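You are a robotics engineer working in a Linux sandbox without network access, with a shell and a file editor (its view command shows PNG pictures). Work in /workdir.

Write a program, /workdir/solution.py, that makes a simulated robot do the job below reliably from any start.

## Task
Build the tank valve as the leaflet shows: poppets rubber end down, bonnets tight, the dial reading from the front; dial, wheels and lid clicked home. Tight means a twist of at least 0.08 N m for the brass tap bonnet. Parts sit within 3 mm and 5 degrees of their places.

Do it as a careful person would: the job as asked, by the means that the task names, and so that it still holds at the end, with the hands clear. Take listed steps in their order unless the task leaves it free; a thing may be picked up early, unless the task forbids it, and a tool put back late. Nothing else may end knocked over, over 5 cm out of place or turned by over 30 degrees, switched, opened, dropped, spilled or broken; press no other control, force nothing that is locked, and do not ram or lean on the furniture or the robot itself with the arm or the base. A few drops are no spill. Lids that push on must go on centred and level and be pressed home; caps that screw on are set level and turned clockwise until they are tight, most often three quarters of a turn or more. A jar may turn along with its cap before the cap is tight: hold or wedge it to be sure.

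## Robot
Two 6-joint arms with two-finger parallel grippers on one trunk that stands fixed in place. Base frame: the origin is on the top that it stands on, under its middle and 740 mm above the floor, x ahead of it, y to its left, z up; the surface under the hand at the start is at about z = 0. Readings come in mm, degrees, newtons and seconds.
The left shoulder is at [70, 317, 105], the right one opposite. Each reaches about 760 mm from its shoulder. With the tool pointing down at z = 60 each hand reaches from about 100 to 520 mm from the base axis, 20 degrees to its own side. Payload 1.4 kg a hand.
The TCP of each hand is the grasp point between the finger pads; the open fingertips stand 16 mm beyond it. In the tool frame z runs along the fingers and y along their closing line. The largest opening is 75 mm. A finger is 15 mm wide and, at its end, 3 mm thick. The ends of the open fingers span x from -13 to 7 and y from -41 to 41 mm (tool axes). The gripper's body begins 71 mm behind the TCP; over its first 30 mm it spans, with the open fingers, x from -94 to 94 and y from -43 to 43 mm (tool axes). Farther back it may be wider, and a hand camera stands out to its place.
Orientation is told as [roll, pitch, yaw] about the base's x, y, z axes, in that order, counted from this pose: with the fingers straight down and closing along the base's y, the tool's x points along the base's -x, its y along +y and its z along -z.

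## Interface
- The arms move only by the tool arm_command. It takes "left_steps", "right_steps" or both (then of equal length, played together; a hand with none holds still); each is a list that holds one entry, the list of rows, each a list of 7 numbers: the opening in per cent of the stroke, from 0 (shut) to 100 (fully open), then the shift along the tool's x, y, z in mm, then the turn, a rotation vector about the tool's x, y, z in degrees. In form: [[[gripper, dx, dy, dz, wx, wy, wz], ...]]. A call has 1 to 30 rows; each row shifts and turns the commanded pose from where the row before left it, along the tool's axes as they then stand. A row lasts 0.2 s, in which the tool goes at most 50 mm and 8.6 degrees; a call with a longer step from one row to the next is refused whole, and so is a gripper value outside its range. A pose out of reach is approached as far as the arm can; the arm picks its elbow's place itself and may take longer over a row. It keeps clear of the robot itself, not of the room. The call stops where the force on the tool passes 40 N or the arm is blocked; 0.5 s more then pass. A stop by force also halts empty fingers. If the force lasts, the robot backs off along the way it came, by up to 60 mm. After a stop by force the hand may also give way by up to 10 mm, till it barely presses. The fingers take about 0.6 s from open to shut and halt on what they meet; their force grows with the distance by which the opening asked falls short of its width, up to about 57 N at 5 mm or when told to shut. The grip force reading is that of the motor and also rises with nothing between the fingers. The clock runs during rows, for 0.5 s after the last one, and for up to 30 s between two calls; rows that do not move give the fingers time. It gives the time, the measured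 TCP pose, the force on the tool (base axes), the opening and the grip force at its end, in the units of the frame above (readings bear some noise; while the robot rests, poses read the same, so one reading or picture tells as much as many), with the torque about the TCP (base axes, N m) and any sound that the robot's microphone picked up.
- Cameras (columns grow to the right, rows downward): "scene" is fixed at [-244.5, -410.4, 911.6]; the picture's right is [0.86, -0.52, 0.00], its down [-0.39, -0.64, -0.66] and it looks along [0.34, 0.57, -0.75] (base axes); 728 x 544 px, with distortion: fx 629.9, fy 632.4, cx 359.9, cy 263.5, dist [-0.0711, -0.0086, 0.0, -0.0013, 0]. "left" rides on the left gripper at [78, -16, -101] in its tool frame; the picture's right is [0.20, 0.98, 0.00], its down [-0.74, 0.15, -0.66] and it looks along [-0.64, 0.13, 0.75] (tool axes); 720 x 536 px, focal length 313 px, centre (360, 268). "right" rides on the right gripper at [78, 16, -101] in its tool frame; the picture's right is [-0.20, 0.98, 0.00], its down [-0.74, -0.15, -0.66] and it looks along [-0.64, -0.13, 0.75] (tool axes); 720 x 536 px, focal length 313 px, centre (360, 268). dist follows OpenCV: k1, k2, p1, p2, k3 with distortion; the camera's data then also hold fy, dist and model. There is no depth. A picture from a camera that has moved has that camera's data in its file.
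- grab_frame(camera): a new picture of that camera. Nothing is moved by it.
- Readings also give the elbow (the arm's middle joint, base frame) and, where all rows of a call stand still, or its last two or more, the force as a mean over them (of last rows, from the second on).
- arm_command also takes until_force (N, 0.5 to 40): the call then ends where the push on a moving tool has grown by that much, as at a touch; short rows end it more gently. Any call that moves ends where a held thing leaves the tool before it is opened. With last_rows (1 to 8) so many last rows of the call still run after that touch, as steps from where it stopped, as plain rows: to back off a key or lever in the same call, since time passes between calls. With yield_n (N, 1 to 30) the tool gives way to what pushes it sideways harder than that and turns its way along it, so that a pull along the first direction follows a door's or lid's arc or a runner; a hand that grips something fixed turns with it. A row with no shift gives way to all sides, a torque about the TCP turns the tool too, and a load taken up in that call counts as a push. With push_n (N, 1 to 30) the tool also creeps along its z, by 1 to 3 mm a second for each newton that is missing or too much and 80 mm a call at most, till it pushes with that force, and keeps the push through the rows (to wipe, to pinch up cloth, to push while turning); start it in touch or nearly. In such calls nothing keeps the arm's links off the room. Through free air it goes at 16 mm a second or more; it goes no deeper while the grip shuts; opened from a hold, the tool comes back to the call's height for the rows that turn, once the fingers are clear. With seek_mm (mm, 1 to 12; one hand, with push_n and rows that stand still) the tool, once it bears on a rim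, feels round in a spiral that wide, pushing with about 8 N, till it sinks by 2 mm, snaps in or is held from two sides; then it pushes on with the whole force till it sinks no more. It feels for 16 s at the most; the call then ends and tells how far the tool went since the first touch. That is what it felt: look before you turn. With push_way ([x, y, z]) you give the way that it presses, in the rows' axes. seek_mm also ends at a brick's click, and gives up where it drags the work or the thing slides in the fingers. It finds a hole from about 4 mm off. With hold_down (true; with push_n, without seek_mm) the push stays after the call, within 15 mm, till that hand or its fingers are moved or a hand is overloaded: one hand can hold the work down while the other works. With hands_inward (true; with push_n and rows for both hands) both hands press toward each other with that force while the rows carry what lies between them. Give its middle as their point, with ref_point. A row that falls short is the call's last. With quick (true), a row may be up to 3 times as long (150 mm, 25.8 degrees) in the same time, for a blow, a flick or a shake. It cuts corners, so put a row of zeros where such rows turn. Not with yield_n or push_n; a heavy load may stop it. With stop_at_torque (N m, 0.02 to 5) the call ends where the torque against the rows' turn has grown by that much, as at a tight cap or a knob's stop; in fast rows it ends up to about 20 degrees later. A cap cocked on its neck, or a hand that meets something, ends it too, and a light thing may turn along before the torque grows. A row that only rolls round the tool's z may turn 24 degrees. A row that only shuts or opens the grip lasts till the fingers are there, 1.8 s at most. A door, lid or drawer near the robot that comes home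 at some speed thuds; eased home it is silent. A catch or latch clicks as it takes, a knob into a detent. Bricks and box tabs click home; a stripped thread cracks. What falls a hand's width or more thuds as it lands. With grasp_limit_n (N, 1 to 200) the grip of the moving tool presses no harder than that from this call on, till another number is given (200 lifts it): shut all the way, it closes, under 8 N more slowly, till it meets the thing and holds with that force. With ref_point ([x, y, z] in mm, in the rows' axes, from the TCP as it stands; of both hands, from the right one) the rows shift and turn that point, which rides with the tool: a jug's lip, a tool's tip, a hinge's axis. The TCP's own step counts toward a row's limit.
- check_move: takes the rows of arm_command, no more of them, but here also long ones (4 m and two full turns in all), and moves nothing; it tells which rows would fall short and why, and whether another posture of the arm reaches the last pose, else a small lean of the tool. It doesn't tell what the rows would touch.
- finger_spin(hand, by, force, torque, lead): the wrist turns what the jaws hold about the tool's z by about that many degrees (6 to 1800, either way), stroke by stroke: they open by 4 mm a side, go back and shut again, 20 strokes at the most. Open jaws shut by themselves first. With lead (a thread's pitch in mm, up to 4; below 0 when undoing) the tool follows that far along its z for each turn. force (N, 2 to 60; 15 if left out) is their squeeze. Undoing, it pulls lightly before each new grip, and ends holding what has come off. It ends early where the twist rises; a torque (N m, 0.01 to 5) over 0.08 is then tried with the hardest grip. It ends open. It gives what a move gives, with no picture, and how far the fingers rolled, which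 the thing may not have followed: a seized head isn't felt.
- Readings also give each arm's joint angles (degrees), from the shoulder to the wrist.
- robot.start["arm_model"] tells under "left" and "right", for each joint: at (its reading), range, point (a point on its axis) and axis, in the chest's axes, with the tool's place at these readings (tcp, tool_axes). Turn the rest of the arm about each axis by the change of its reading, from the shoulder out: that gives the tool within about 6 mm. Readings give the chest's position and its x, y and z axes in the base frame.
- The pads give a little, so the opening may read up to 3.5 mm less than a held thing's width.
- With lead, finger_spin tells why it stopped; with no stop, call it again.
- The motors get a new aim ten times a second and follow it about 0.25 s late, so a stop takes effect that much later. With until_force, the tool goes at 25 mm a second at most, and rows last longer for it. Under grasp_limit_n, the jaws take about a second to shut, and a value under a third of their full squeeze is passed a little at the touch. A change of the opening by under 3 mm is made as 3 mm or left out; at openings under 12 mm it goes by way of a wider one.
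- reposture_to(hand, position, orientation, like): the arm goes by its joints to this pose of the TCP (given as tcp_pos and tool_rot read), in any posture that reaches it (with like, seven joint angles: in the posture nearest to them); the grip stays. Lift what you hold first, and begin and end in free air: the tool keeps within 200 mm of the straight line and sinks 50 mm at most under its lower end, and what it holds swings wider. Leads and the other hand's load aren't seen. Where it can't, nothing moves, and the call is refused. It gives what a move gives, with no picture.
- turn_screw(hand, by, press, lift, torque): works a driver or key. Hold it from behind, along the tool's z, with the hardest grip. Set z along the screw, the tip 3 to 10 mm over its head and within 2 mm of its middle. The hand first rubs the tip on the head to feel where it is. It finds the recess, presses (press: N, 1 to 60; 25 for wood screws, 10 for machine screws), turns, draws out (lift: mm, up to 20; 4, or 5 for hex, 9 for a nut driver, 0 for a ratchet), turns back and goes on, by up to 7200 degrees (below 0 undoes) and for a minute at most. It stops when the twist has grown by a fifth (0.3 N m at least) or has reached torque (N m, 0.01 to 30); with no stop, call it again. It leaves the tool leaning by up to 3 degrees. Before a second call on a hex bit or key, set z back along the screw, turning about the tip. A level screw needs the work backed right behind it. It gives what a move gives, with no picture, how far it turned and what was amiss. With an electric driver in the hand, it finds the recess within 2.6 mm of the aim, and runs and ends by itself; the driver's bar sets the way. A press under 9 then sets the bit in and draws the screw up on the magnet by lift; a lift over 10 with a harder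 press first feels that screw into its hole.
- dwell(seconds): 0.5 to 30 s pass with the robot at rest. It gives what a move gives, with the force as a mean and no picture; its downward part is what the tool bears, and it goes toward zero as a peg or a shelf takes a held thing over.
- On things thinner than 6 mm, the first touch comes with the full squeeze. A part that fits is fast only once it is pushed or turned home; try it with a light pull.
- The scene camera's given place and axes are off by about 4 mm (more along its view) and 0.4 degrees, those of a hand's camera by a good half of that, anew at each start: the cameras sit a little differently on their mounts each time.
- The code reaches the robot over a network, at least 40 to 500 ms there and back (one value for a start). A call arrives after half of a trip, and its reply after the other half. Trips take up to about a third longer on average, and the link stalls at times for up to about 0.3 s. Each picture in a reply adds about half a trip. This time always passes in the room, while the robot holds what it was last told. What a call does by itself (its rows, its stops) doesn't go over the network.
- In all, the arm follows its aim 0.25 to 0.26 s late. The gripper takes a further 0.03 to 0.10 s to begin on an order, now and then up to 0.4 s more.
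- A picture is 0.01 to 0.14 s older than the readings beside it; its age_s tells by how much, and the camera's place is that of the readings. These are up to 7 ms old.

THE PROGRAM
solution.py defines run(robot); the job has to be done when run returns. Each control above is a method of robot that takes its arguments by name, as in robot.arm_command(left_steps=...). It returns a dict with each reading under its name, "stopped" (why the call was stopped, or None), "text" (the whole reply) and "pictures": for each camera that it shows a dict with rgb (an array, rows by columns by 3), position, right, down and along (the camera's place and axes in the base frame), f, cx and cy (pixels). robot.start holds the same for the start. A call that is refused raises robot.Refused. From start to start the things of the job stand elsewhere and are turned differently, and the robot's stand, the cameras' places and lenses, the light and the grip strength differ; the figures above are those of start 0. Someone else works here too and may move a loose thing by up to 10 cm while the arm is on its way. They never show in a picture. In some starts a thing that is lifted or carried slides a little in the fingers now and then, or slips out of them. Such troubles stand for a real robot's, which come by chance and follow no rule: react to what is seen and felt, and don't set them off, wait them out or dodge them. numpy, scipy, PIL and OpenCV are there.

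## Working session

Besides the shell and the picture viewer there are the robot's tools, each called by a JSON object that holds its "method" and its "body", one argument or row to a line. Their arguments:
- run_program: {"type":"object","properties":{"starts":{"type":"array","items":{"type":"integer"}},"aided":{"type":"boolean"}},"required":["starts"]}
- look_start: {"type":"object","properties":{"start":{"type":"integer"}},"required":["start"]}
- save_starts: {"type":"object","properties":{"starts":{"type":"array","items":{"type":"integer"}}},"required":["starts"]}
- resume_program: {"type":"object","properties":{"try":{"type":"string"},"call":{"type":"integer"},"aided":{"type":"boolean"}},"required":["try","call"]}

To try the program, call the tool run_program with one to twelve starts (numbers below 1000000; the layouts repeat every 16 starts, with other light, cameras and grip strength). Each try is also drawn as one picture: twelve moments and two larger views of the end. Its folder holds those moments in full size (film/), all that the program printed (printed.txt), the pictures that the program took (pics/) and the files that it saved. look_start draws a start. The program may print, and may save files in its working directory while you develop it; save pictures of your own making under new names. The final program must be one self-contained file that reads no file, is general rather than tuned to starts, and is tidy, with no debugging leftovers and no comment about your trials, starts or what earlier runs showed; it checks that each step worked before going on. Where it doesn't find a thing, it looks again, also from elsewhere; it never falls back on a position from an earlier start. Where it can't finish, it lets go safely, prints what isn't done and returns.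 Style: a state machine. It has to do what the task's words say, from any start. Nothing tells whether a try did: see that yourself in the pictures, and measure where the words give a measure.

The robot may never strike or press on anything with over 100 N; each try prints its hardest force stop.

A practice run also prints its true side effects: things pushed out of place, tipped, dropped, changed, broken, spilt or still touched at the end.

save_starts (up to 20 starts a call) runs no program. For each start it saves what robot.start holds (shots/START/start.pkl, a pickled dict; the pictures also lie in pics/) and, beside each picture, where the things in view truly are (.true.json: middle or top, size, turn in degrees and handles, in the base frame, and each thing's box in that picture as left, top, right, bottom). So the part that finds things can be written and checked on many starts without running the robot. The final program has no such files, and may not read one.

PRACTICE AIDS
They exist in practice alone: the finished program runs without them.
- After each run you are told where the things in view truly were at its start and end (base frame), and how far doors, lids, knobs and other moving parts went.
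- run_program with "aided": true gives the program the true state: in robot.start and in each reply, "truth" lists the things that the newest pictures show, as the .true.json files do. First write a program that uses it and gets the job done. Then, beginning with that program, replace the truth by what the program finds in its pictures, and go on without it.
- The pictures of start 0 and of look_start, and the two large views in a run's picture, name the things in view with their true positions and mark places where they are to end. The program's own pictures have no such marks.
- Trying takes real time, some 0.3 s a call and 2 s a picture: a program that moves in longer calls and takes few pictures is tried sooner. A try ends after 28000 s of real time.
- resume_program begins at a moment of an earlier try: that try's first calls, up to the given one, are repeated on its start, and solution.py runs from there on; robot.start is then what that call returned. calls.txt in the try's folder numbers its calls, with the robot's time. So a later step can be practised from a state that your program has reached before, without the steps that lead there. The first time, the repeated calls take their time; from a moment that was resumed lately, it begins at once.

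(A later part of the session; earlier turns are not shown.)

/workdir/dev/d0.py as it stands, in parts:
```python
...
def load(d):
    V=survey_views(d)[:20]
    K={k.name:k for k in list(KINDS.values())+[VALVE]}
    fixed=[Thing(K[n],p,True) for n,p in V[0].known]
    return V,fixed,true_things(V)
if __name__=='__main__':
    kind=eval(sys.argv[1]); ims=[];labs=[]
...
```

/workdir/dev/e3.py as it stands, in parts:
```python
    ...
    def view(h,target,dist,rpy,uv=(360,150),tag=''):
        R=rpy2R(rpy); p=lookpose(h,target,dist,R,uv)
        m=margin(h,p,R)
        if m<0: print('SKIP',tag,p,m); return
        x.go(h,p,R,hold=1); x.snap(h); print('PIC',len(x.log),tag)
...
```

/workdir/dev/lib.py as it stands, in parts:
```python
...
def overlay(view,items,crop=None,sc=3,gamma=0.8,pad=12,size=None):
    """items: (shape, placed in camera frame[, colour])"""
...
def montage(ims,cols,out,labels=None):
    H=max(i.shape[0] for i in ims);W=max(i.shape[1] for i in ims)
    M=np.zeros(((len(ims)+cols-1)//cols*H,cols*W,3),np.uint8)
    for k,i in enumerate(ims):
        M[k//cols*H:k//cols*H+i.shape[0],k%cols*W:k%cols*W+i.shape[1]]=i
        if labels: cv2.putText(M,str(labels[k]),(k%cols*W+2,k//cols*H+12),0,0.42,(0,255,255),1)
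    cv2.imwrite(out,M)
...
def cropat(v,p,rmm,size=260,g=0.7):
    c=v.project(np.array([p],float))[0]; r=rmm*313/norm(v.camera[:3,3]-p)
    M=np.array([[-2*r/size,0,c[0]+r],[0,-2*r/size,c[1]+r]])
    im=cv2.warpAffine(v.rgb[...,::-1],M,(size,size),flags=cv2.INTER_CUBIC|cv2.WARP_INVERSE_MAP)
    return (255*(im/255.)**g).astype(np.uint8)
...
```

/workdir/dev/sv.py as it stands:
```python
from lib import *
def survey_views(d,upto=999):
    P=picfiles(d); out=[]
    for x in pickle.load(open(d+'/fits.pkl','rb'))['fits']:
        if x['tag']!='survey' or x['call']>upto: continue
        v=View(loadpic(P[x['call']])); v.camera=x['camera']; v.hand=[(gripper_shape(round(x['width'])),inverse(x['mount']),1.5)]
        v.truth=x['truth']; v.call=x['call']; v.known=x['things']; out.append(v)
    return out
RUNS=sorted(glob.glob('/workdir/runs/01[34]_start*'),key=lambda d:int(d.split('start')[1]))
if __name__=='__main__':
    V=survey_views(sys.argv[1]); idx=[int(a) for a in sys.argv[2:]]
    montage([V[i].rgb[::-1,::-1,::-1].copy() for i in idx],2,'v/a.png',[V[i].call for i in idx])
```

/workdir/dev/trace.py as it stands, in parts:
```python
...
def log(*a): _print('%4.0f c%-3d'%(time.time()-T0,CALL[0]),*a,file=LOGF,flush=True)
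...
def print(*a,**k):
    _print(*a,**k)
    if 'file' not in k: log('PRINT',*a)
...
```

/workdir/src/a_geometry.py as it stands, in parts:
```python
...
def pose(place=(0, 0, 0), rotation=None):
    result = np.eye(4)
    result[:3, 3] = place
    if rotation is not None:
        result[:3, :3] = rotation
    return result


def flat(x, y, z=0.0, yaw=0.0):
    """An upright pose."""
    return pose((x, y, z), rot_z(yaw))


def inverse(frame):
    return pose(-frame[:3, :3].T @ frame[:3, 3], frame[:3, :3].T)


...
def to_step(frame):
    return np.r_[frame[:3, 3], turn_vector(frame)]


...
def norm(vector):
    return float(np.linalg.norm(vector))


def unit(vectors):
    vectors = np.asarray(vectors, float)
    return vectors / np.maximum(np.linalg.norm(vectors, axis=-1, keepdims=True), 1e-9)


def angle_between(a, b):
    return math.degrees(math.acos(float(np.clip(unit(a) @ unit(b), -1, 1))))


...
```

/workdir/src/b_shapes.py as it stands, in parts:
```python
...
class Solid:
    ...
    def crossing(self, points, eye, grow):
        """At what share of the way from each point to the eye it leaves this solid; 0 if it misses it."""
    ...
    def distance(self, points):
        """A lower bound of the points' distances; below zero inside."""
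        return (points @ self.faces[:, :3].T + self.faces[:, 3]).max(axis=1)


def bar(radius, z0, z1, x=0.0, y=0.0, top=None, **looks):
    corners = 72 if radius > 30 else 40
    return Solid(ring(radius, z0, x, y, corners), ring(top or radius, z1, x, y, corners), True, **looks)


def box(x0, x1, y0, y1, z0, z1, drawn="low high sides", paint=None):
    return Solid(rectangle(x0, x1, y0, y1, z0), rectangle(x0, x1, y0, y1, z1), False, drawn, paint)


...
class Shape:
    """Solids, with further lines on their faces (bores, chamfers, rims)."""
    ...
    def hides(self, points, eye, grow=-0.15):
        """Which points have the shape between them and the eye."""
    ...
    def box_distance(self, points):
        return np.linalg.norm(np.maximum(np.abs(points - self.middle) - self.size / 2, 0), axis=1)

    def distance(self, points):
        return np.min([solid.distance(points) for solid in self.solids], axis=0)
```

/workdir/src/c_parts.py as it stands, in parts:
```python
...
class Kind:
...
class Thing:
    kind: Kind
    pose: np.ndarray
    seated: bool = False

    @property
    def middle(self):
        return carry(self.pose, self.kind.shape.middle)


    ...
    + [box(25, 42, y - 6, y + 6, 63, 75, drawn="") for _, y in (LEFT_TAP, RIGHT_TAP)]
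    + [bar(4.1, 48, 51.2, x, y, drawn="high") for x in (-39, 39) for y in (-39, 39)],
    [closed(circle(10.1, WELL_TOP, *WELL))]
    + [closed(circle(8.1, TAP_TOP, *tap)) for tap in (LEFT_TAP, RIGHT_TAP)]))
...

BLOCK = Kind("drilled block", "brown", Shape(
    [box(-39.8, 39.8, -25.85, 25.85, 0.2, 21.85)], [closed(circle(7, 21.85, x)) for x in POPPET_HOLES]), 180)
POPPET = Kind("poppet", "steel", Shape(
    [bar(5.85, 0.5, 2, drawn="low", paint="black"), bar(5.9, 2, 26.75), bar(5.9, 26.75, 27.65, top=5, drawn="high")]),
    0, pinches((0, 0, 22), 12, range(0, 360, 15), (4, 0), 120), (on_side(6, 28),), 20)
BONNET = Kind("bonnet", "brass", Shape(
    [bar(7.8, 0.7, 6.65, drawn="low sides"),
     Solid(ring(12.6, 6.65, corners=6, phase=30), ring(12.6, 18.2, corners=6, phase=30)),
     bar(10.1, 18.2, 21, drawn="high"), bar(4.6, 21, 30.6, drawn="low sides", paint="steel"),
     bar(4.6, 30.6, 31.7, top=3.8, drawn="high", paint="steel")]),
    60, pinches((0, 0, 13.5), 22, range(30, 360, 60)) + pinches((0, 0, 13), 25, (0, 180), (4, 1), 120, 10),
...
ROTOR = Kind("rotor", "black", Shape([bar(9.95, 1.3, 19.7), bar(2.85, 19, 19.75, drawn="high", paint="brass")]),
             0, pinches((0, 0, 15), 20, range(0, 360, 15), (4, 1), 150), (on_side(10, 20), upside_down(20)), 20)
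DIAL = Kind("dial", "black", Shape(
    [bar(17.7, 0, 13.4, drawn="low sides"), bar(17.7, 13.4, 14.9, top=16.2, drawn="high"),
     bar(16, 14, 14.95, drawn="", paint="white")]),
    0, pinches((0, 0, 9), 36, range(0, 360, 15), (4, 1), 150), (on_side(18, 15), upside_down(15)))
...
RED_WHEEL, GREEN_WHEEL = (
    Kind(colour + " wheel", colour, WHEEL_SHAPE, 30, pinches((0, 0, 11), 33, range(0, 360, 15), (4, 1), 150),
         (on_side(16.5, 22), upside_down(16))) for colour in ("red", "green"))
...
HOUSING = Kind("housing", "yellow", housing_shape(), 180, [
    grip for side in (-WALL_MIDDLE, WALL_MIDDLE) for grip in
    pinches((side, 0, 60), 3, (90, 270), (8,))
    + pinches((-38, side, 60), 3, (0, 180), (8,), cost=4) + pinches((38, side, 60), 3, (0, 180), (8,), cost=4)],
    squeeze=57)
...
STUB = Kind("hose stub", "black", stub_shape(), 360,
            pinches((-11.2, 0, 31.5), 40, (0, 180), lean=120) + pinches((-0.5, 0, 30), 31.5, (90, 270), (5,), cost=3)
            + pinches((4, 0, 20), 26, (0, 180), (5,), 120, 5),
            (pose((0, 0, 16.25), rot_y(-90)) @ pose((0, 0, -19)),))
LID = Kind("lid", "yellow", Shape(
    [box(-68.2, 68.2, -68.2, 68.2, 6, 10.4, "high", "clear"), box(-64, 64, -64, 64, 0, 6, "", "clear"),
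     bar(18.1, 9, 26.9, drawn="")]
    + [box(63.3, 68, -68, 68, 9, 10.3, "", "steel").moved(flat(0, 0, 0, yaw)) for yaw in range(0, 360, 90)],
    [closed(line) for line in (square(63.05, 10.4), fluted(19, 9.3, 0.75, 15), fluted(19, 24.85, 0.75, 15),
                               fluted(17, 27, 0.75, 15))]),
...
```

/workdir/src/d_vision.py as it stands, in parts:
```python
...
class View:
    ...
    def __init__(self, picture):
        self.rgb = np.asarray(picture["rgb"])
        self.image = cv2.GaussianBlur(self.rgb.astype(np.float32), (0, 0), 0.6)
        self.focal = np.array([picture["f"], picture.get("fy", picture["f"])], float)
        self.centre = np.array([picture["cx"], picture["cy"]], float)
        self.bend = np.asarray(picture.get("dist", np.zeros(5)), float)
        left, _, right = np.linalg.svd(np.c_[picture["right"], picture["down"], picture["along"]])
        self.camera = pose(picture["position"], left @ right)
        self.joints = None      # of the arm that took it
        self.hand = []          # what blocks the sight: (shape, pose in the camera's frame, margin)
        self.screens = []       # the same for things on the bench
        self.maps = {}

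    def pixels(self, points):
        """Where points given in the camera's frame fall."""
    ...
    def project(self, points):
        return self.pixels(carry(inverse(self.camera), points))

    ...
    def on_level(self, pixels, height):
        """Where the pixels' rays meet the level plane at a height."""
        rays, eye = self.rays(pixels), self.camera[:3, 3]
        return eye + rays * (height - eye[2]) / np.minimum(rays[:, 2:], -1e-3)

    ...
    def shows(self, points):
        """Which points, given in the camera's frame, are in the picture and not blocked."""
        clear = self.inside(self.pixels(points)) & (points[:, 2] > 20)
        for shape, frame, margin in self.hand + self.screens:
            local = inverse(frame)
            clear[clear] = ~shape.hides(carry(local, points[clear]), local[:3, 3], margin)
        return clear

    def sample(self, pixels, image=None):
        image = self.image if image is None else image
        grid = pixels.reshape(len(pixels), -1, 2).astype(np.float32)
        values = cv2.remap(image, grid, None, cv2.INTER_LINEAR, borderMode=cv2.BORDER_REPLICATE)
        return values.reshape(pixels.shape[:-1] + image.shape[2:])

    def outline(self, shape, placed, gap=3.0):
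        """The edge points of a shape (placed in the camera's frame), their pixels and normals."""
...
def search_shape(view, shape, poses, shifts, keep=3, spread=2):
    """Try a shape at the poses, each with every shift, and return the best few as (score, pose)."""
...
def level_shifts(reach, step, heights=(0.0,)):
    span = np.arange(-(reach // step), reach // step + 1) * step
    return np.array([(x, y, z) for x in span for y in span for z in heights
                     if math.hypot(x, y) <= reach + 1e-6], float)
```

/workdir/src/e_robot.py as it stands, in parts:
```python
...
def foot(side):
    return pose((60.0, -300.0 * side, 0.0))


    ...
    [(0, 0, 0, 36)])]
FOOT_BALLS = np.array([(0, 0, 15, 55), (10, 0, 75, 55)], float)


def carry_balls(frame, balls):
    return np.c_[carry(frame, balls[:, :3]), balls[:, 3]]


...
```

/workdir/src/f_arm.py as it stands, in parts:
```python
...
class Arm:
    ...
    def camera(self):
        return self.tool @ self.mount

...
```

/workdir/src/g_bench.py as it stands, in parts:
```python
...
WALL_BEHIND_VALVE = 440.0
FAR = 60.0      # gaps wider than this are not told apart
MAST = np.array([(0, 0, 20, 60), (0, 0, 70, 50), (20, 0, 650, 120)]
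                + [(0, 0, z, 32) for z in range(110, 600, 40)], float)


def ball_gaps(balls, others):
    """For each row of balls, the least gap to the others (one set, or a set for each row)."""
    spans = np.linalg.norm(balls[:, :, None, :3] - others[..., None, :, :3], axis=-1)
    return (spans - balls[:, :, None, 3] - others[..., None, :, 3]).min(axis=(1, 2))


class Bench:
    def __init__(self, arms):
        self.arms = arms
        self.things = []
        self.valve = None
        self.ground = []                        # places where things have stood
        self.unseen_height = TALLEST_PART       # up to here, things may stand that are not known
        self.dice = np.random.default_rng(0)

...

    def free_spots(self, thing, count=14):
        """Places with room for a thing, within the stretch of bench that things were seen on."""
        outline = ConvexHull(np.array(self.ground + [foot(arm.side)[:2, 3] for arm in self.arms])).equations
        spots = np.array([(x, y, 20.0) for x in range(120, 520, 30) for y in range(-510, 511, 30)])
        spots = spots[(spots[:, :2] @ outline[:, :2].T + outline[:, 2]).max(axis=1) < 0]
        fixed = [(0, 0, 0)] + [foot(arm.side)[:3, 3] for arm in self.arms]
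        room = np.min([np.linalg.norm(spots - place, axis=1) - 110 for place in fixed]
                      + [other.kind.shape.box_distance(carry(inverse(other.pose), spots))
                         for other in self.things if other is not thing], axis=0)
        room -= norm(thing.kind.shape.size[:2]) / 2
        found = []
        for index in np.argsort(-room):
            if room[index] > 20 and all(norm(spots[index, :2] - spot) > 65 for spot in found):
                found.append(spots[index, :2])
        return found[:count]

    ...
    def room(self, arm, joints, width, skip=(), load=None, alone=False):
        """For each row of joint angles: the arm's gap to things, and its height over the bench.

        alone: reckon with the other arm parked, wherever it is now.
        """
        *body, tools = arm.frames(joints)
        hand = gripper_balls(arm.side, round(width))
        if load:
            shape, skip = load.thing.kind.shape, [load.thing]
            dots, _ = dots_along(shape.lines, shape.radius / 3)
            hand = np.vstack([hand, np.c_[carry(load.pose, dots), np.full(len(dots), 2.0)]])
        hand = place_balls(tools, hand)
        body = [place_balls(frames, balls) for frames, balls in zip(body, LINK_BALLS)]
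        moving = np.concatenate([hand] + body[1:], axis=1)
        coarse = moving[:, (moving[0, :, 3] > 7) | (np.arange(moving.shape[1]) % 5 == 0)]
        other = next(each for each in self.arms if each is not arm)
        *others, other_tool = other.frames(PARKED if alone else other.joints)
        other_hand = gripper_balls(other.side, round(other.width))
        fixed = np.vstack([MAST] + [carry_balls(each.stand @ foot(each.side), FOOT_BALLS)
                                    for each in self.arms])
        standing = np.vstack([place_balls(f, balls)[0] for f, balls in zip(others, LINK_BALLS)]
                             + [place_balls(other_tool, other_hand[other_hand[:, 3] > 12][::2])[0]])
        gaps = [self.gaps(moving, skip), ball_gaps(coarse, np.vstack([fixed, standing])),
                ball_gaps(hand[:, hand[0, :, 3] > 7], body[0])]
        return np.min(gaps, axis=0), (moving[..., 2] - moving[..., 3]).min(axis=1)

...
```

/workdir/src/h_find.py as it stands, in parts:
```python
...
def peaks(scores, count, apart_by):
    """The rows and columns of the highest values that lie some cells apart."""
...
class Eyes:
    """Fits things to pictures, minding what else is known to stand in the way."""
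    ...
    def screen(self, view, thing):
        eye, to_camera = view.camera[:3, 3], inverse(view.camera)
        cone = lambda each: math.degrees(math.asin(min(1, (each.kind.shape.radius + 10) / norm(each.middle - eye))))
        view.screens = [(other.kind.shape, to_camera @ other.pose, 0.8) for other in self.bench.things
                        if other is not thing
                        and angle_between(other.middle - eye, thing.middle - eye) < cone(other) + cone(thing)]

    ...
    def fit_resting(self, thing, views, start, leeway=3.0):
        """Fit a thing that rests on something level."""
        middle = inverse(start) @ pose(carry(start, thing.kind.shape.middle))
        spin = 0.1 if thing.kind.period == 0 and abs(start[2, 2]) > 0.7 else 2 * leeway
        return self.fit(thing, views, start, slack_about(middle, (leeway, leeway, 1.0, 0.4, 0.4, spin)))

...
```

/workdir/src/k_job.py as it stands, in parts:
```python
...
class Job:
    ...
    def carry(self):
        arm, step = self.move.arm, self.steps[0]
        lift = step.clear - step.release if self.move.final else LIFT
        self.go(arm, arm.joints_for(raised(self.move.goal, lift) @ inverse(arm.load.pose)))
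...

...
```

View /workdir/v/a.png

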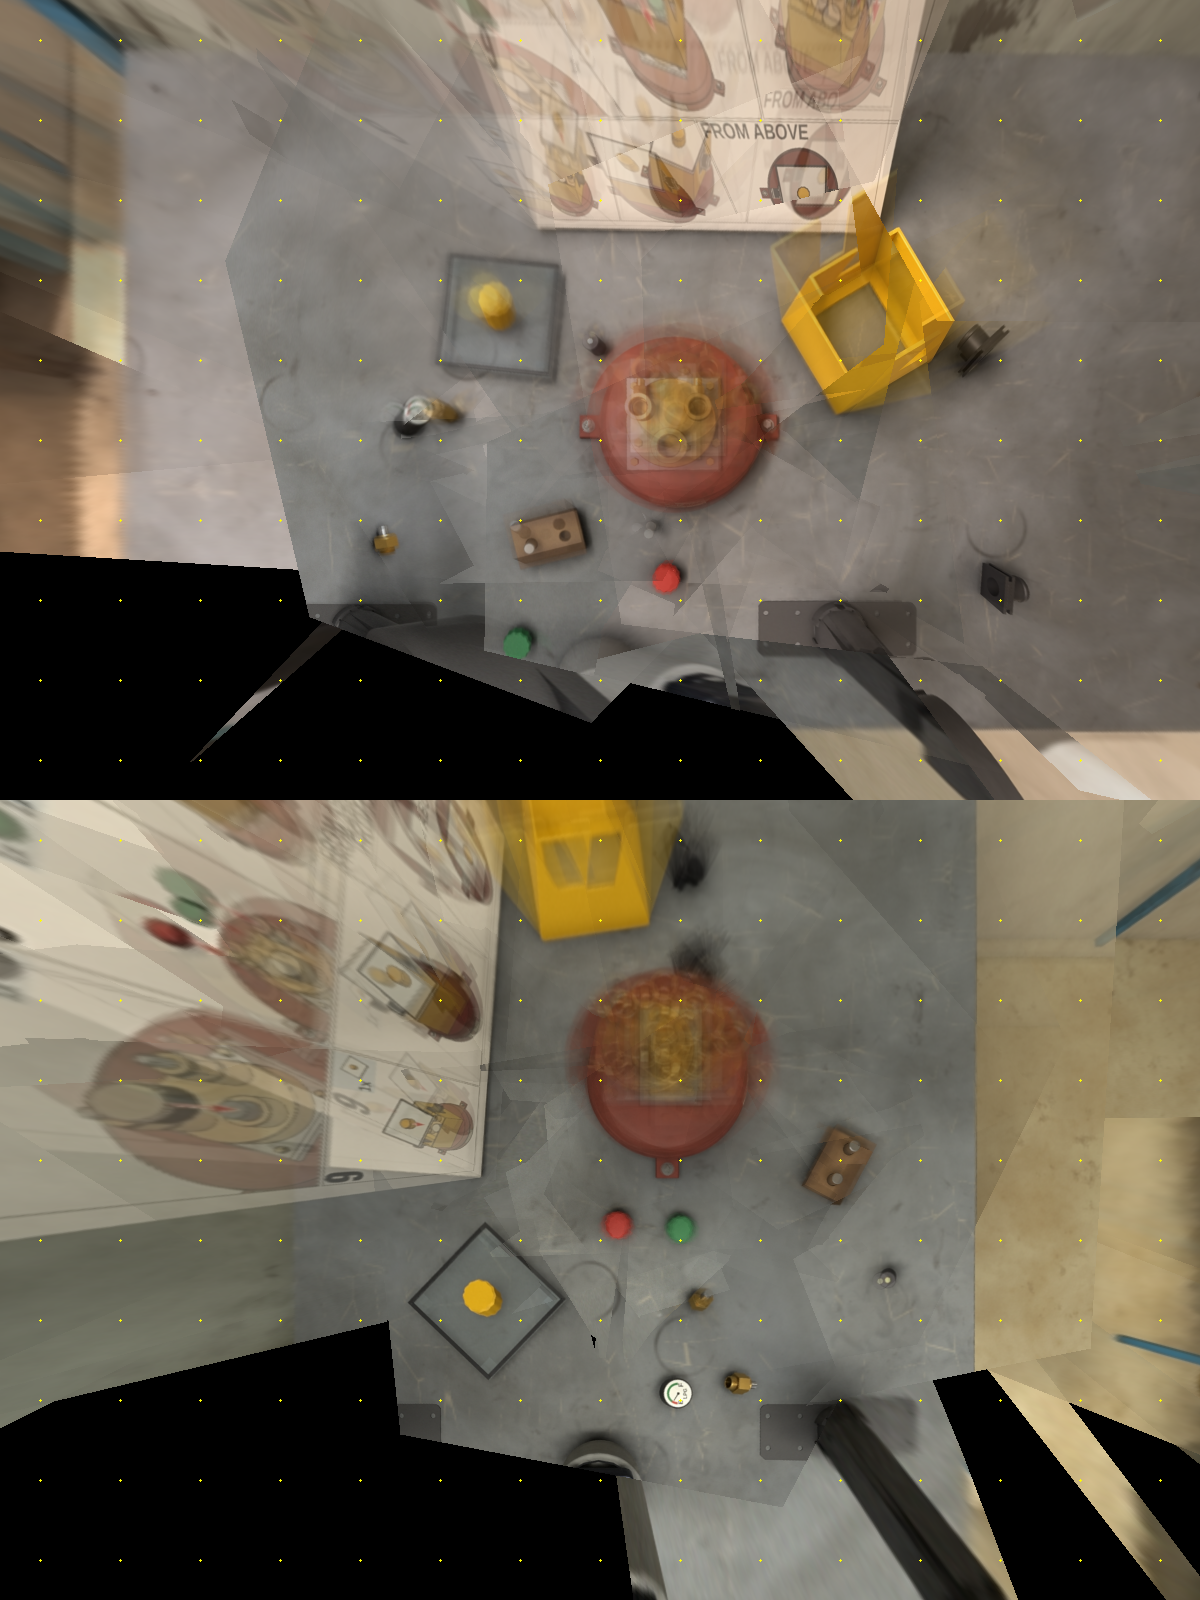

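```bash
cd /workdir && python3 - <<'E'
p='src/c_parts.py'; s=open(p).read()
s=s.replace('''    + [bar(4.1, 48, 51.2, x, y, drawn="high") for x in (-39, 39) for y in (-39, 39)],''','''    + [bar(4.1, 48, 51.2, x, y, drawn="high") for x in (-39, 39) for y in (-39, 39)]
    + [box(-16, 16, -126, 126, 0, 10, drawn="")],''')
s=s.replace('''BLOCK = Kind(''','''STAND = Kind("robot's stand", "black", Shape(
    [bar(60, 0, 110), bar(32, 110, 560), bar(120, 560, 760, 20)]
    + [solid for y in (-300, 300) for solid in (box(26, 100, y - 101, y + 101, 0, 6), bar(45, 6, 125, 65, y))]))

BLOCK = Kind(''')
s=s.replace('''    seated: bool = False

''','''    seated: bool = False
    seen_from: float = math.inf     # the distance of the picture that gave its pose

''')
open(p,'w').write(s)
p='src/g_bench.py'; s=open(p).read()
s=s.replace('''MAST = np.array([(0, 0, 20, 60), (0, 0, 70, 50), (20, 0, 650, 120)]
                + [(0, 0, z, 32) for z in range(110, 600, 40)], float)
''','')
s=s.replace("        self.things = []\n","        self.things = [Thing(STAND, np.eye(4), seated=True)]\n")
s=s.replace('''        fixed = np.vstack([MAST] + [carry_balls(each.stand @ foot(each.side), FOOT_BALLS)
                                    for each in self.arms])
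''','')
s=s.replace("ball_gaps(coarse, np.vstack([fixed, standing]))","ball_gaps(coarse, standing)")
s=s.replace('''        fixed = [(0, 0, 0)] + [foot(arm.side)[:3, 3] for arm in self.arms]
        room = np.min([np.linalg.norm(spots - place, axis=1) - 110 for place in fixed]
                      + [other.kind.shape.box_distance(carry(inverse(other.pose), spots))
                         for other in self.things if other is not thing], axis=0)
''','''        room = np.min([other.kind.shape.distance(carry(inverse(other.pose), spots))
                       for other in self.things if other is not thing], axis=0)
''')
open(p,'w').write(s)
p='src/e_robot.py'; s=open(p).read()
s=s.replace('''FOOT_BALLS = np.array([(0, 0, 15, 55), (10, 0, 75, 55)], float)


def carry_balls(frame, balls):
    return np.c_[carry(frame, balls[:, :3]), balls[:, 3]]
''','')
open(p,'w').write(s)
p='src/d_vision.py'; s=open(p).read()
s=s.replace("        self.maps = {}\n","        self.maps = {}\n        self.tones = None       # its colours as against those of the bench\n")
open(p,'w').write(s)
E
cat > src/h_spot.py <<'E'

# --------------------------------------------------------------------------------------
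# Telling loose things by their paint and their outline.
# --------------------------------------------------------------------------------------

# The least and the most of three tones: brightness, red over green, and green over blue,
# as logarithms, and less those of the bench.
PAINTS = {
    "bench": ((-0.35, -0.04, -0.05), (0.25, 0.06, 0.08)),
    "black": ((-9, -0.08, -0.1), (-0.4, 0.08, 0.08)),
    "white": ((0.3, -0.15, -0.1), (9, 0.12, 0.15)),
    "steel": ((-9, -0.05, -0.05), (9, 0.12, 0.14)),
    "brown": ((-9, 0.15, 0.12), (0.2, 0.32, 0.33)),
    "brass": ((-9, 0.11, 0.28), (9, 0.35, 0.8)),
    "yellow": ((-9, 0.12, 0.8), (9, 0.42, 9)),
    "red": ((-9, 0.55, -0.1), (9, 9, 0.3)),
    "green": ((-9, -9, 0), (9, -0.3, 0.6))}
SIGHT_RANGE = 620.0
SURE, LIKELY = 0.62, 0.45       # scores at which a thing counts as found, or as worth a closer look


def painted(tones, paint):
    """How well tones agree with a paint, from 0 to 1."""
    low, high = np.array(PAINTS[paint], np.float32)
    share = np.clip(1 - (np.maximum(low - tones, tones - high) / (0.25, 0.08, 0.14)).max(axis=-1), 0, 1)
    return share * np.clip(np.abs(tones[..., 0]) / 0.2, 0, 1) if paint == "steel" else share


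def grid_of(*spans):
    return np.stack(np.meshgrid(*spans), axis=-1)


class Spotter:
    def __init__(self, bench, eyes):
        self.bench, self.eyes = bench, eyes

    def open_sight(self, view, points):
        """Which points are near enough, and are hidden by no known thing."""
        to_camera = inverse(view.camera)
        view.screens = [(thing.kind.shape, to_camera @ thing.pose, 3.0) for thing in self.bench.things]
        local = carry(to_camera, points.reshape(-1, 3))
        shown = np.linalg.norm(local, axis=1) < SIGHT_RANGE
        shown[shown] = view.shows(local[shown])
        return shown.reshape(points.shape[:-1])

    def tones(self, view):
        if view.tones is None:
            red, green, blue = np.moveaxis(np.log(view.image + 10), 2, 0)
            tones = np.dstack([(red + green + blue) / 3, red - green, green - blue])
            size = red.shape[::-1]
            pixels = grid_of(np.arange(4, size[0], 8), np.arange(4, size[1], 8))
            coarse = cv2.resize(tones, pixels.shape[1::-1], interpolation=cv2.INTER_AREA)
            bare = self.open_sight(view, view.on_level(pixels, 0).reshape(pixels.shape[:2] + (3,)))
            bare &= np.abs(coarse[..., 1:] - (0.02, 0.07)).max(axis=2) < 0.13
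            usual = np.median(coarse[bare], axis=0) if bare.sum() > 50 else np.array([4.7, 0.02, 0.07])
            levels = (np.where(bare, coarse[..., 0], usual[0]) * 45).astype(np.uint8)
            light = cv2.GaussianBlur(cv2.medianBlur(levels, 21) / 45, (0, 0), 2)
            tones[..., 0] -= cv2.resize(light, size)
            tones[..., 1:] -= usual[1:]
            view.tones = tones
        return view.tones

    def patches(self, view, kind, count=3):
        """Spots on the bench over which the picture has about as much of a kind's paint as it should."""
        cell, radius = 4, 19 if kind is LID else min(kind.shape.size[:2]) / 2
        span = np.arange(-SIGHT_RANGE, SIGHT_RANGE, cell)
        cells = grid_of(view.camera[0, 3] + span, view.camera[1, 3] + span, [0.65 * kind.shape.size[2]])[:, :, 0]
        tones = self.tones(view)
        shown = self.open_sight(view, cells) & self.bench.within(cells)
        shares = np.zeros(shown.shape, np.float32)
        if shown.any():
            shares[shown] = painted(view.sample(view.project(cells[shown])[None], tones)[0], kind.paint)
        inner, outer = (cv2.GaussianBlur(shares, (0, 0), spread * radius / cell + 0.5) for spread in (0.6, 2.0))
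        found = peaks(inner - outer, count, round(2.5 * radius / cell) + 3)
        return [cells[spot] for spot in found if (inner - outer)[spot] > 0.12]

    def likeness(self, thing, view):
        """How well the picture has the thing's paints within its outline, and bare bench round it."""
        shape, placed = thing.kind.shape, inverse(view.camera) @ thing.pose
        tones, eye = self.tones(view), inverse(placed)[:3, 3]
        self.eyes.screen(view, thing)
        corners = view.pixels(carry(placed, shape.middle + (shape.corners - shape.middle) * 1.5))
        pixels = grid_of(*np.linspace(corners.min(axis=0), corners.max(axis=0), 50).T).reshape(-1, 2)
        rays = unit(view.rays(pixels)) @ thing.pose[:3, :3]
        behind = eye + rays * (norm(eye - shape.middle) + shape.radius)
        solids = [solid for solid in shape.solids if solid.paint != "clear"]
        shares = np.array([solid.crossing(behind, eye, 0.0) for solid in solids])
        paints = np.array([solid.paint or thing.kind.paint for solid in solids])[shares.argmax(axis=0)]
        shares = shares.max(axis=0)
        shown = view.shows(carry(placed, behind + (eye - behind) * shares[:, None]))
        tones = view.sample(pixels[None], tones)[0]
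        inside, around = shown & (shares > 0), shown & shape.hides(behind, eye, 6.0) & ~shape.hides(behind, eye, 2.0)
        if inside.sum() <= 0.35 * np.sum(shares > 0):
            return None
        groups = [painted(tones[inside & (paints == paint)], paint) for paint in set(paints[inside])]
        within = np.average([group.mean() for group in groups], weights=[math.sqrt(len(group)) for group in groups])
        return within, (painted(tones[around], "bench").sum() + 4) / (around.sum() + 5)

    def score(self, thing, view, fit):
        likeness = self.likeness(thing, view)
        return 0.0 if likeness is None else fit.quality * math.sqrt(likeness[0] * likeness[1])

    def identify(self, kind, view, spot, rests):
        """The thing of a kind near a spot that suits the picture best, with its score."""
        eye, starts = view.camera[:3, 3], []
        pixel = norm(spot - eye) / view.focal[0]
        reach = 10 + 0.45 * kind.shape.radius
        for rest in rests:
            middle = carry(rest, kind.shape.middle)
            place = eye + (spot - eye) * (middle[2] - eye[2]) / (spot[2] - eye[2])
            period = kind.period if abs(rest[2, 2]) > 0.99 else 360
            turns = np.arange(0, period, min(15, 400 / kind.shape.radius)) if period else [0]
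            poses = [flat(*place, yaw) @ pose(-middle) @ rest for yaw in turns]
            self.eyes.screen(view, Thing(kind, poses[0]))
            starts += search_shape(view, kind.shape, poses, level_shifts(reach, max(2 * pixel, reach / 16)), keep=3)
        found = []
        for _, start in sorted(starts, key=lambda each: -each[0])[:7]:
            fit = self.eyes.fit_resting(Thing(kind, start), [view], start)
            thing = Thing(kind, fit.pose, seen_from=norm(spot - eye))
            found.append((self.score(thing, view, fit), thing, fit))
        return max(found, key=lambda each: each[0], default=(0.0, None, None))
E
python3 - <<'E'
p='/workdir/src/g_bench.py'; s=open(p).read()
s=s.replace('''    def free_spots(self''','''    def within(self, points):
        """Which points lie where loose things can be."""
        return (points[..., 0] > -40) & (carry(inverse(self.valve.pose), points)[..., 0] < WALL_BEHIND_VALVE - 30)

    def free_spots(self''')
open(p,'w').write(s)
E
cat > dev/d3.py <<'E'
"""scores of all hypotheses, true and false"""
from d0 import *
from multiprocessing import Pool
ORDER=[HOUSING,LID,BLOCK,DIAL,RED_WHEEL,GREEN_WHEEL,BONNET,STUB,ROTOR,POPPET]
def go(d):
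    V,fixed,T=load(d); b=Bench([]); b.things+=fixed; b.valve=fixed[0]; E=Eyes(b); S=Spotter(b,E); out=[]; t0=time.time()
    for v in V[::2]:
        for k in ORDER:
            for spot in S.patches(v,k):
                sc,th,fit=S.identify(k,v,spot,(np.eye(4),*k.tumbles))
                if th is None: continue
                near=min(T,key=lambda t:norm(t.middle-th.middle)); err=norm(near.middle-th.middle)
                out.append(dict(d=d,call=v.call,k=k.name,sc=sc,q=fit.quality,n=fit.points,lk=S.likeness(th,v),dist=th.seen_from,near=near.kind.name,err=err,pose=th.pose,true=near.pose,ang=angle_between(near.pose[:3,2],th.pose[:3,2])))
    print(d,len(out),round(time.time()-t0),flush=True)
    return out
if __name__=='__main__':
    with Pool(2) as p: O=sum(p.map(go,RUNS,1),[])
    pickle.dump(O,open('dev/hyp.pkl','wb'))
E
time OMP_NUM_THREADS=1 timeout 570 python3 dev/d3.py
```

```text
/workdir/runs/014_start0 163 57
/workdir/runs/013_start1 157 59
/workdir/runs/013_start2 177 63
/workdir/runs/014_start3 175 65
/workdir/runs/014_start5 167 55
/workdir/runs/013_start4 181 62
/workdir/runs/014_start6 166 53
/workdir/runs/014_start7 179 59
/workdir/runs/013_start8 192 62
/workdir/runs/014_start9 179 61
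/workdir/runs/014_start10 193 58
/workdir/runs/014_start11 166 58
/workdir/runs/014_start12 179 56
/workdir/runs/014_start13 181 57
/workdir/runs/014_start14 156 51
/workdir/runs/014_start15 179 57
real	7m59.420s
user	14m59.442s
sys	0m3.837s
```

```bash
cd /workdir && cat > dev/d4.py <<'E'
from d0 import *
O=pickle.load(open('dev/hyp.pkl','rb'))
for k in sorted({o['k'] for o in O}):
    T=[o for o in O if o['k']==k and o['near']==k and o['err']<8]; F=[o for o in O if o['k']==k and not(o['near']==k and o['err']<8)]
    print('%-14s true'%k,len(T),np.percentile([o['sc'] for o in T],[2,10,25,50,90]),'wrong rest',[(round(o['sc'],2),round(o['ang'])) for o in T if o['ang']>20 and o['sc']>.45])
    print('      false',len(F))
    for o in sorted(F,key=lambda o:-o['sc'])[:5]:
        if o['sc']>.38: print('         %s c%d sc %.2f q %.2f n %d lk %s dist %.0f near %s %.0f at %s up %.1f'%(o['d'][-7:],o['call'],o['sc'],o['q'],o['n'],np.array(o['lk']),o['dist'],o['near'],o['err'],o['pose'][:3,3],o['pose'][2,2]))
E
python3 dev/d4.py
```

```text
bonnet         true 69 [0.   0.58 0.63 0.7  0.77] wrong rest [(0.59, 87), (0.61, 108), (0.68, 93), (0.58, 36), (0.62, 24), (0.7, 91)]
      false 292
         start14 c28 sc 0.66 q 0.74 n 93 lk [0.8 1. ] dist 465 near bonnet 10 at [175.48  96.52   1.29] up 1.0
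         _start3 c24 sc 0.60 q 0.75 n 91 lk [0.78 0.82] dist 487 near bonnet 9 at [326.7  176.12   1.13] up 1.0
dial           true 32 [0.47 0.8  0.82 0.88 0.92] wrong rest []
      false 423
         start15 c24 sc 0.85 q 0.90 n 46 lk [0.9 1. ] dist 603 near dial 10 at [433.56 292.12   0.12] up 1.0
         _start7 c24 sc 0.83 q 0.90 n 46 lk [0.87 1.  ] dist 605 near dial 10 at [345.55 315.97   0.4 ] up 1.0
         _start4 c24 sc 0.77 q 0.84 n 47 lk [0.84 1.  ] dist 593 near dial 10 at [406.47 288.12   0.71] up 1.0
         _start8 c11 sc 0.69 q 0.77 n 38 lk [0.99 0.81] dist 596 near hose stub 19 at [ 294.05 -336.69   18.33] up -0.0
         start14 c24 sc 0.67 q 0.82 n 33 lk [0.68 1.  ] dist 399 near rotor 34 at [314.69 -40.48  17.81] up 0.0
drilled block  true 55 [0.   0.   0.69 0.81 0.88] wrong rest []
      false 47
         _start6 c49 sc 0.59 q 0.69 n 56 lk [0.84 0.86] dist 357 near drilled block 16 at [158.09 -68.07  -0.29] up 1.0
         _start3 c24 sc 0.48 q 0.68 n 33 lk [0.63 0.8 ] dist 348 near drilled block 21 at [170.05  40.84   0.06] up 1.0
         start15 c38 sc 0.40 q 0.66 n 37 lk [0.63 0.59] dist 604 near dial 359 at [279.09 624.05   1.08] up 1.0
green wheel    true 39 [0.47 0.62 0.69 0.76 0.85] wrong rest [(0.88, 180), (0.67, 180), (0.56, 180), (0.75, 180), (0.85, 180), (0.64, 180), (0.76, 180), (0.57, 180), (0.71, 180), (0.69, 180), (0.82, 180), (0.68, 180), (0.72, 180), (0.82, 180), (0.66, 180), (0.75, 180), (0.85, 180), (0.83, 180), (0.76, 180)]
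      false 6
         start13 c32 sc 0.75 q 0.81 n 34 lk [0.88 0.97] dist 436 near green wheel 12 at [470.42  55.28  15.75] up -1.0
         _start9 c33 sc 0.74 q 0.78 n 39 lk [0.94 0.98] dist 350 near green wheel 11 at [471.18  44.94  15.95] up -1.0
         _start8 c24 sc 0.63 q 0.72 n 50 lk [0.97 0.79] dist 471 near green wheel 9 at [465.54 204.82  16.15] up -1.0
         start15 c24 sc 0.55 q 0.67 n 30 lk [0.68 0.99] dist 503 near green wheel 28 at [202.6  170.99  16.79] up -0.0
hose stub      true 94 [0.31 0.48 0.67 0.74 0.84] wrong rest [(0.47, 90)]
      false 363
         _start5 c30 sc 0.74 q 0.78 n 163 lk [0.99 0.91] dist 423 near hose stub 11 at [ 508.68 -354.47   -0.36] up 1.0
         start14 c11 sc 0.74 q 0.81 n 109 lk [0.84 0.99] dist 399 near hose stub 21 at [ 259.15 -333.25   -0.  ] up 1.0
         _start9 c7 sc 0.73 q 0.78 n 104 lk [0.99 0.88] dist 599 near hose stub 19 at [ 421.87 -407.97    0.37] up 1.0
         _start9 c11 sc 0.71 q 0.77 n 124 lk [0.94 0.92] dist 541 near hose stub 21 at [ 386.82 -283.6    -0.29] up 1.0
         start11 c7 sc 0.65 q 0.68 n 111 lk [0.97 0.94] dist 600 near hose stub 19 at [ 436.66 -380.41    0.44] up 1.0
housing        true 48 [0.   0.59 0.71 0.77 0.87] wrong rest []
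      false 41
lid            true 51 [0.   0.66 0.74 0.8  0.88] wrong rest []
      false 206
         start14 c32 sc 0.78 q 0.83 n 202 lk [0.89 0.98] dist 464 near lid 8 at [487.   116.79   0.36] up 1.0
poppet         true 11 [0.62 0.64 0.67 0.75 0.89] wrong rest []
      false 461
         _start4 c50 sc 0.84 q 0.88 n 18 lk [1.   0.91] dist 462 near lid 84 at [526.82 211.1    6.1 ] up -0.0
         start14 c24 sc 0.83 q 0.84 n 14 lk [0.97 1.  ] dist 521 near dial 21 at [247.29 188.76   5.8 ] up 0.0
         _start5 c30 sc 0.79 q 0.82 n 40 lk [0.94 1.  ] dist 357 near poppet 10 at [ 349.25 -157.6     0.16] up 1.0
         _start9 c29 sc 0.77 q 0.82 n 18 lk [0.99 0.89] dist 510 near hose stub 140 at [ 518.46 -196.45    6.45] up 0.0
         _start2 c7 sc 0.75 q 0.81 n 31 lk [0.9  0.95] dist 348 near red wheel 103 at [482.26 -81.5    6.09] up 0.0
red wheel      true 63 [0.42 0.6  0.7  0.77 0.85] wrong rest [(0.69, 180), (0.69, 180), (0.78, 180), (0.69, 180), (0.63, 180), (0.64, 180), (0.76, 180), (0.82, 180), (0.86, 180), (0.68, 180), (0.79, 180), (0.86, 180), (0.75, 180), (0.61, 180), (0.83, 180), (0.69, 180), (0.6, 180), (0.57, 180), (0.82, 180), (0.84, 180), (0.79, 180), (0.48, 180)]
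      false 20
         _start6 c15 sc 0.83 q 0.89 n 20 lk [0.96 0.93] dist 435 near red wheel 8 at [514.98 -81.97  16.12] up -1.0
         _start1 c37 sc 0.81 q 0.91 n 38 lk [0.94 0.84] dist 524 near red wheel 12 at [ 401.04 -171.75    0.51] up 1.0
         _start0 c20 sc 0.79 q 0.88 n 25 lk [0.95 0.86] dist 361 near red wheel 9 at [486.19 227.39  15.61] up -1.0
         _start0 c33 sc 0.78 q 0.83 n 43 lk [0.96 0.93] dist 369 near red wheel 11 at [488.67 231.38  15.92] up -1.0
         _start0 c16 sc 0.78 q 0.86 n 49 lk [0.99 0.84] dist 426 near red wheel 8 at [486.03 228.97  16.14] up -1.0
rotor          true 44 [0.64 0.7  0.75 0.79 0.9 ] wrong rest [(0.74, 180), (0.94, 180), (0.8, 180), (0.85, 180), (0.77, 90), (0.78, 180), (0.65, 180), (0.81, 180), (0.77, 180), (0.89, 180), (0.79, 180), (0.8, 180), (0.79, 180), (0.79, 180), (0.69, 180), (0.85, 180), (0.74, 180), (0.84, 90), (0.85, 90), (0.84, 180), (0.92, 180), (0.6, 180), (0.76, 90), (0.81, 90), (0.79, 180), (0.78, 90), (0.76, 90), (0.77, 180), (0.95, 180), (0.97, 180), (0.73, 180), (0.72, 180)]
      false 425
         start15 c24 sc 0.83 q 0.87 n 41 lk [0.93 1.  ] dist 521 near rotor 17 at [337.91 201.31   9.6 ] up -0.0
         _start4 c11 sc 0.79 q 0.84 n 27 lk [0.97 0.92] dist 430 near hose stub 42 at [ 132.57 -201.02   10.14] up -0.0
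         start14 c24 sc 0.74 q 0.80 n 27 lk [0.91 0.95] dist 398 near rotor 15 at [320.92 -22.97   9.63] up 0.0
         _start3 c28 sc 0.73 q 0.85 n 49 lk [0.81 0.92] dist 265 near poppet 6 at [181.33 -59.81  10.02] up -0.0
         _start3 c19 sc 0.72 q 0.81 n 34 lk [0.95 0.83] dist 492 near hose stub 21 at [ 125.18 -478.52   10.02] up -0.0
```

```bash
cd /workdir && cat > dev/d5.py <<'E'
from d0 import *
ims=[]
for d,name in ((RUNS[2],'gauge magnet rotor'),(RUNS[4],'vent hose stub')):
    for v in survey_views(d)[20:]:
        for t in v.truth:
            if t['name']==name and t['tilt']>45 and norm(v.camera[:3,3]-t['centre'])<520:
                ims.append(cropat(v,np.array(t['centre']),32,size=200)); print(t['centre'],t['tilt'],t['size'] if 'size' in t else '',round(norm(v.camera[:3,3]-t['centre'])))
montage(ims[:21],7,'v/a.png')
E
OMP_NUM_THREADS=1 python3 dev/d5.py | head -30; ls v | head -50
```

```text
[334.0, 254.0, 10.0] 180 [20.0, 20.0, 20.0] 228
[140.0, -63.0, 16.0] 90 [32.0, 40.0, 38.0] 256
[140.0, -63.0, 16.0] 90 [32.0, 40.0, 38.0] 263
[140.0, -63.0, 16.0] 90 [32.0, 40.0, 38.0] 190
[140.0, -63.0, 16.0] 90 [32.0, 40.0, 38.0] 374
[140.0, -63.0, 16.0] 90 [32.0, 40.0, 38.0] 510
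[140.0, -63.0, 16.0] 90 [32.0, 40.0, 38.0] 314
[140.0, -63.0, 16.0] 90 [32.0, 40.0, 38.0] 202
[140.0, -63.0, 16.0] 90 [32.0, 40.0, 38.0] 440
[140.0, -63.0, 16.0] 90 [32.0, 40.0, 38.0] 326
[140.0, -63.0, 16.0] 90 [32.0, 40.0, 38.0] 308
[140.0, -63.0, 16.0] 90 [32.0, 40.0, 38.0] 356
[140.0, -63.0, 16.0] 90 [32.0, 40.0, 38.0] 366
[140.0, -63.0, 16.0] 90 [32.0, 40.0, 38.0] 383
[140.0, -63.0, 16.0] 90 [32.0, 40.0, 38.0] 510
[140.0, -63.0, 16.0] 90 [32.0, 40.0, 38.0] 466
[140.0, -63.0, 16.0] 90 [32.0, 40.0, 38.0] 440
[140.0, -63.0, 16.0] 90 [32.0, 40.0, 38.0] 247
[140.0, -63.0, 16.0] 90 [32.0, 40.0, 38.0] 360
[140.0, -63.0, 16.0] 90 [32.0, 40.0, 38.0] 225
[140.0, -63.0, 16.0] 90 [32.0, 40.0, 38.0] 427
[140.0, -63.0, 16.0] 90 [32.0, 40.0, 38.0] 378
[140.0, -63.0, 16.0] 90 [32.0, 40.0, 38.0] 363
[140.0, -63.0, 16.0] 90 [32.0, 40.0, 38.0] 461
[140.0, -63.0, 16.0] 90 [32.0, 40.0, 38.0] 452
[140.0, -63.0, 16.0] 90 [32.0, 40.0, 38.0] 516
[140.0, -63.0, 16.0] 90 [32.0, 40.0, 38.0] 438
[140.0, -63.0, 16.0] 90 [32.0, 40.0, 38.0] 489
[140.0, -63.0, 16.0] 90 [32.0, 40.0, 38.0] 320
[140.0, -63.0, 16.0] 90 [32.0, 40.0, 38.0] 276
a.png
b.png
k_BONNET.png
k_DIAL.png
k_GREEN_WHEEL.png
k_LID.png
k_RED_WHEEL.png
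k_STUB.png
leaf.png
scene0.png
scene1.png
scene2.png
scene3.png
```

View /workdir/v/a.png

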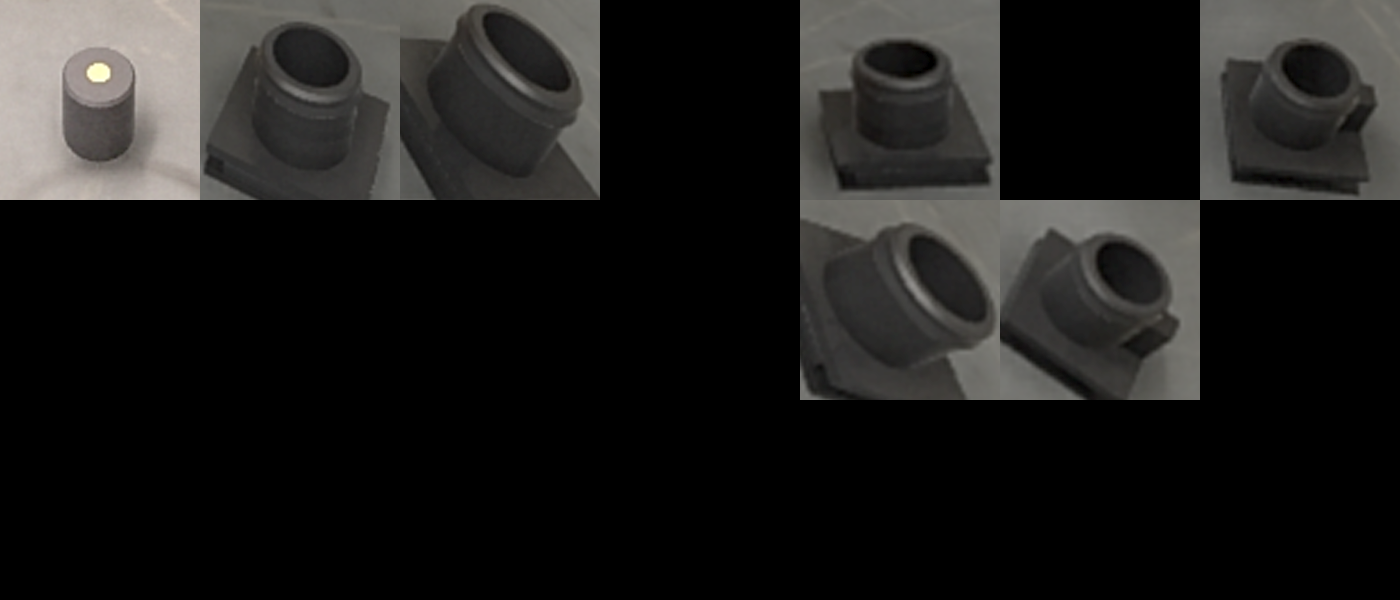

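```bash
cd /workdir && cat > dev/d5.py <<'E'
from d0 import *
b=Bench([]); E=Eyes(b); S=Spotter(b,E)
sh0=STUB.shape
ribs=[box(-6.2,5,-3,3,0,8)]
sh=Shape(sh0.solids+ribs,sh0.lines)
V=survey_views(RUNS[4]); ims=[]
c=np.array([140,-63,16.]); P=[]
vs=[v for v in V[20:] if norm(v.camera[:3,3]-c)<400 and v.shows(carry(inverse(v.camera),c[None]))[0]]
for v in vs[:12]:
    sc,th,fit=S.identify(STUB,v,c,STUB.tumbles); P.append(th.pose); print(v.call,sc,to_step(th.pose@inverse(STUB.tumbles[0])))
    ims.append(overlay(v,[(sh,inverse(v.camera)@th.pose)],size=350,gamma=.5))
montage(ims,4,'v/a.png',[v.call for v in vs])
E
OMP_NUM_THREADS=1 python3 dev/d5.py | head -30
```

```text
329 0.8040717057886686 [ 139.1   -62.05   -0.03    0.13   -0.06 -118.12]
331 0.7282925865764605 [ 140.69  -63.45   -1.11   -0.05   -0.23 -118.2 ]
335 0.7308078069326878 [141.19 -61.93  -0.16  -0.06  -0.11  62.55]
341 0.6468091890204665 [ 138.96  -62.79   -0.31   -0.19   -0.07 -118.4 ]
355 0.6943162496093481 [ 139.8   -61.65   -0.8    -0.02    0.05 -117.81]
357 0.5930892902225975 [ 139.57  -62.5    -0.4    -0.15   -0.08 -118.99]
428 0.6239910987631353 [ 139.35  -61.25    0.06    0.12   -0.07 -118.43]
440 0.6381772000821581 [ 139.39  -61.38    0.02    0.04    0.02 -117.42]
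512 0.6173685614957077 [ 139.11  -61.18    0.34   -0.32   -0.22 -117.89]
527 0.597206622465644 [ 139.75  -62.62    0.99   -0.21   -0.41 -118.76]
```

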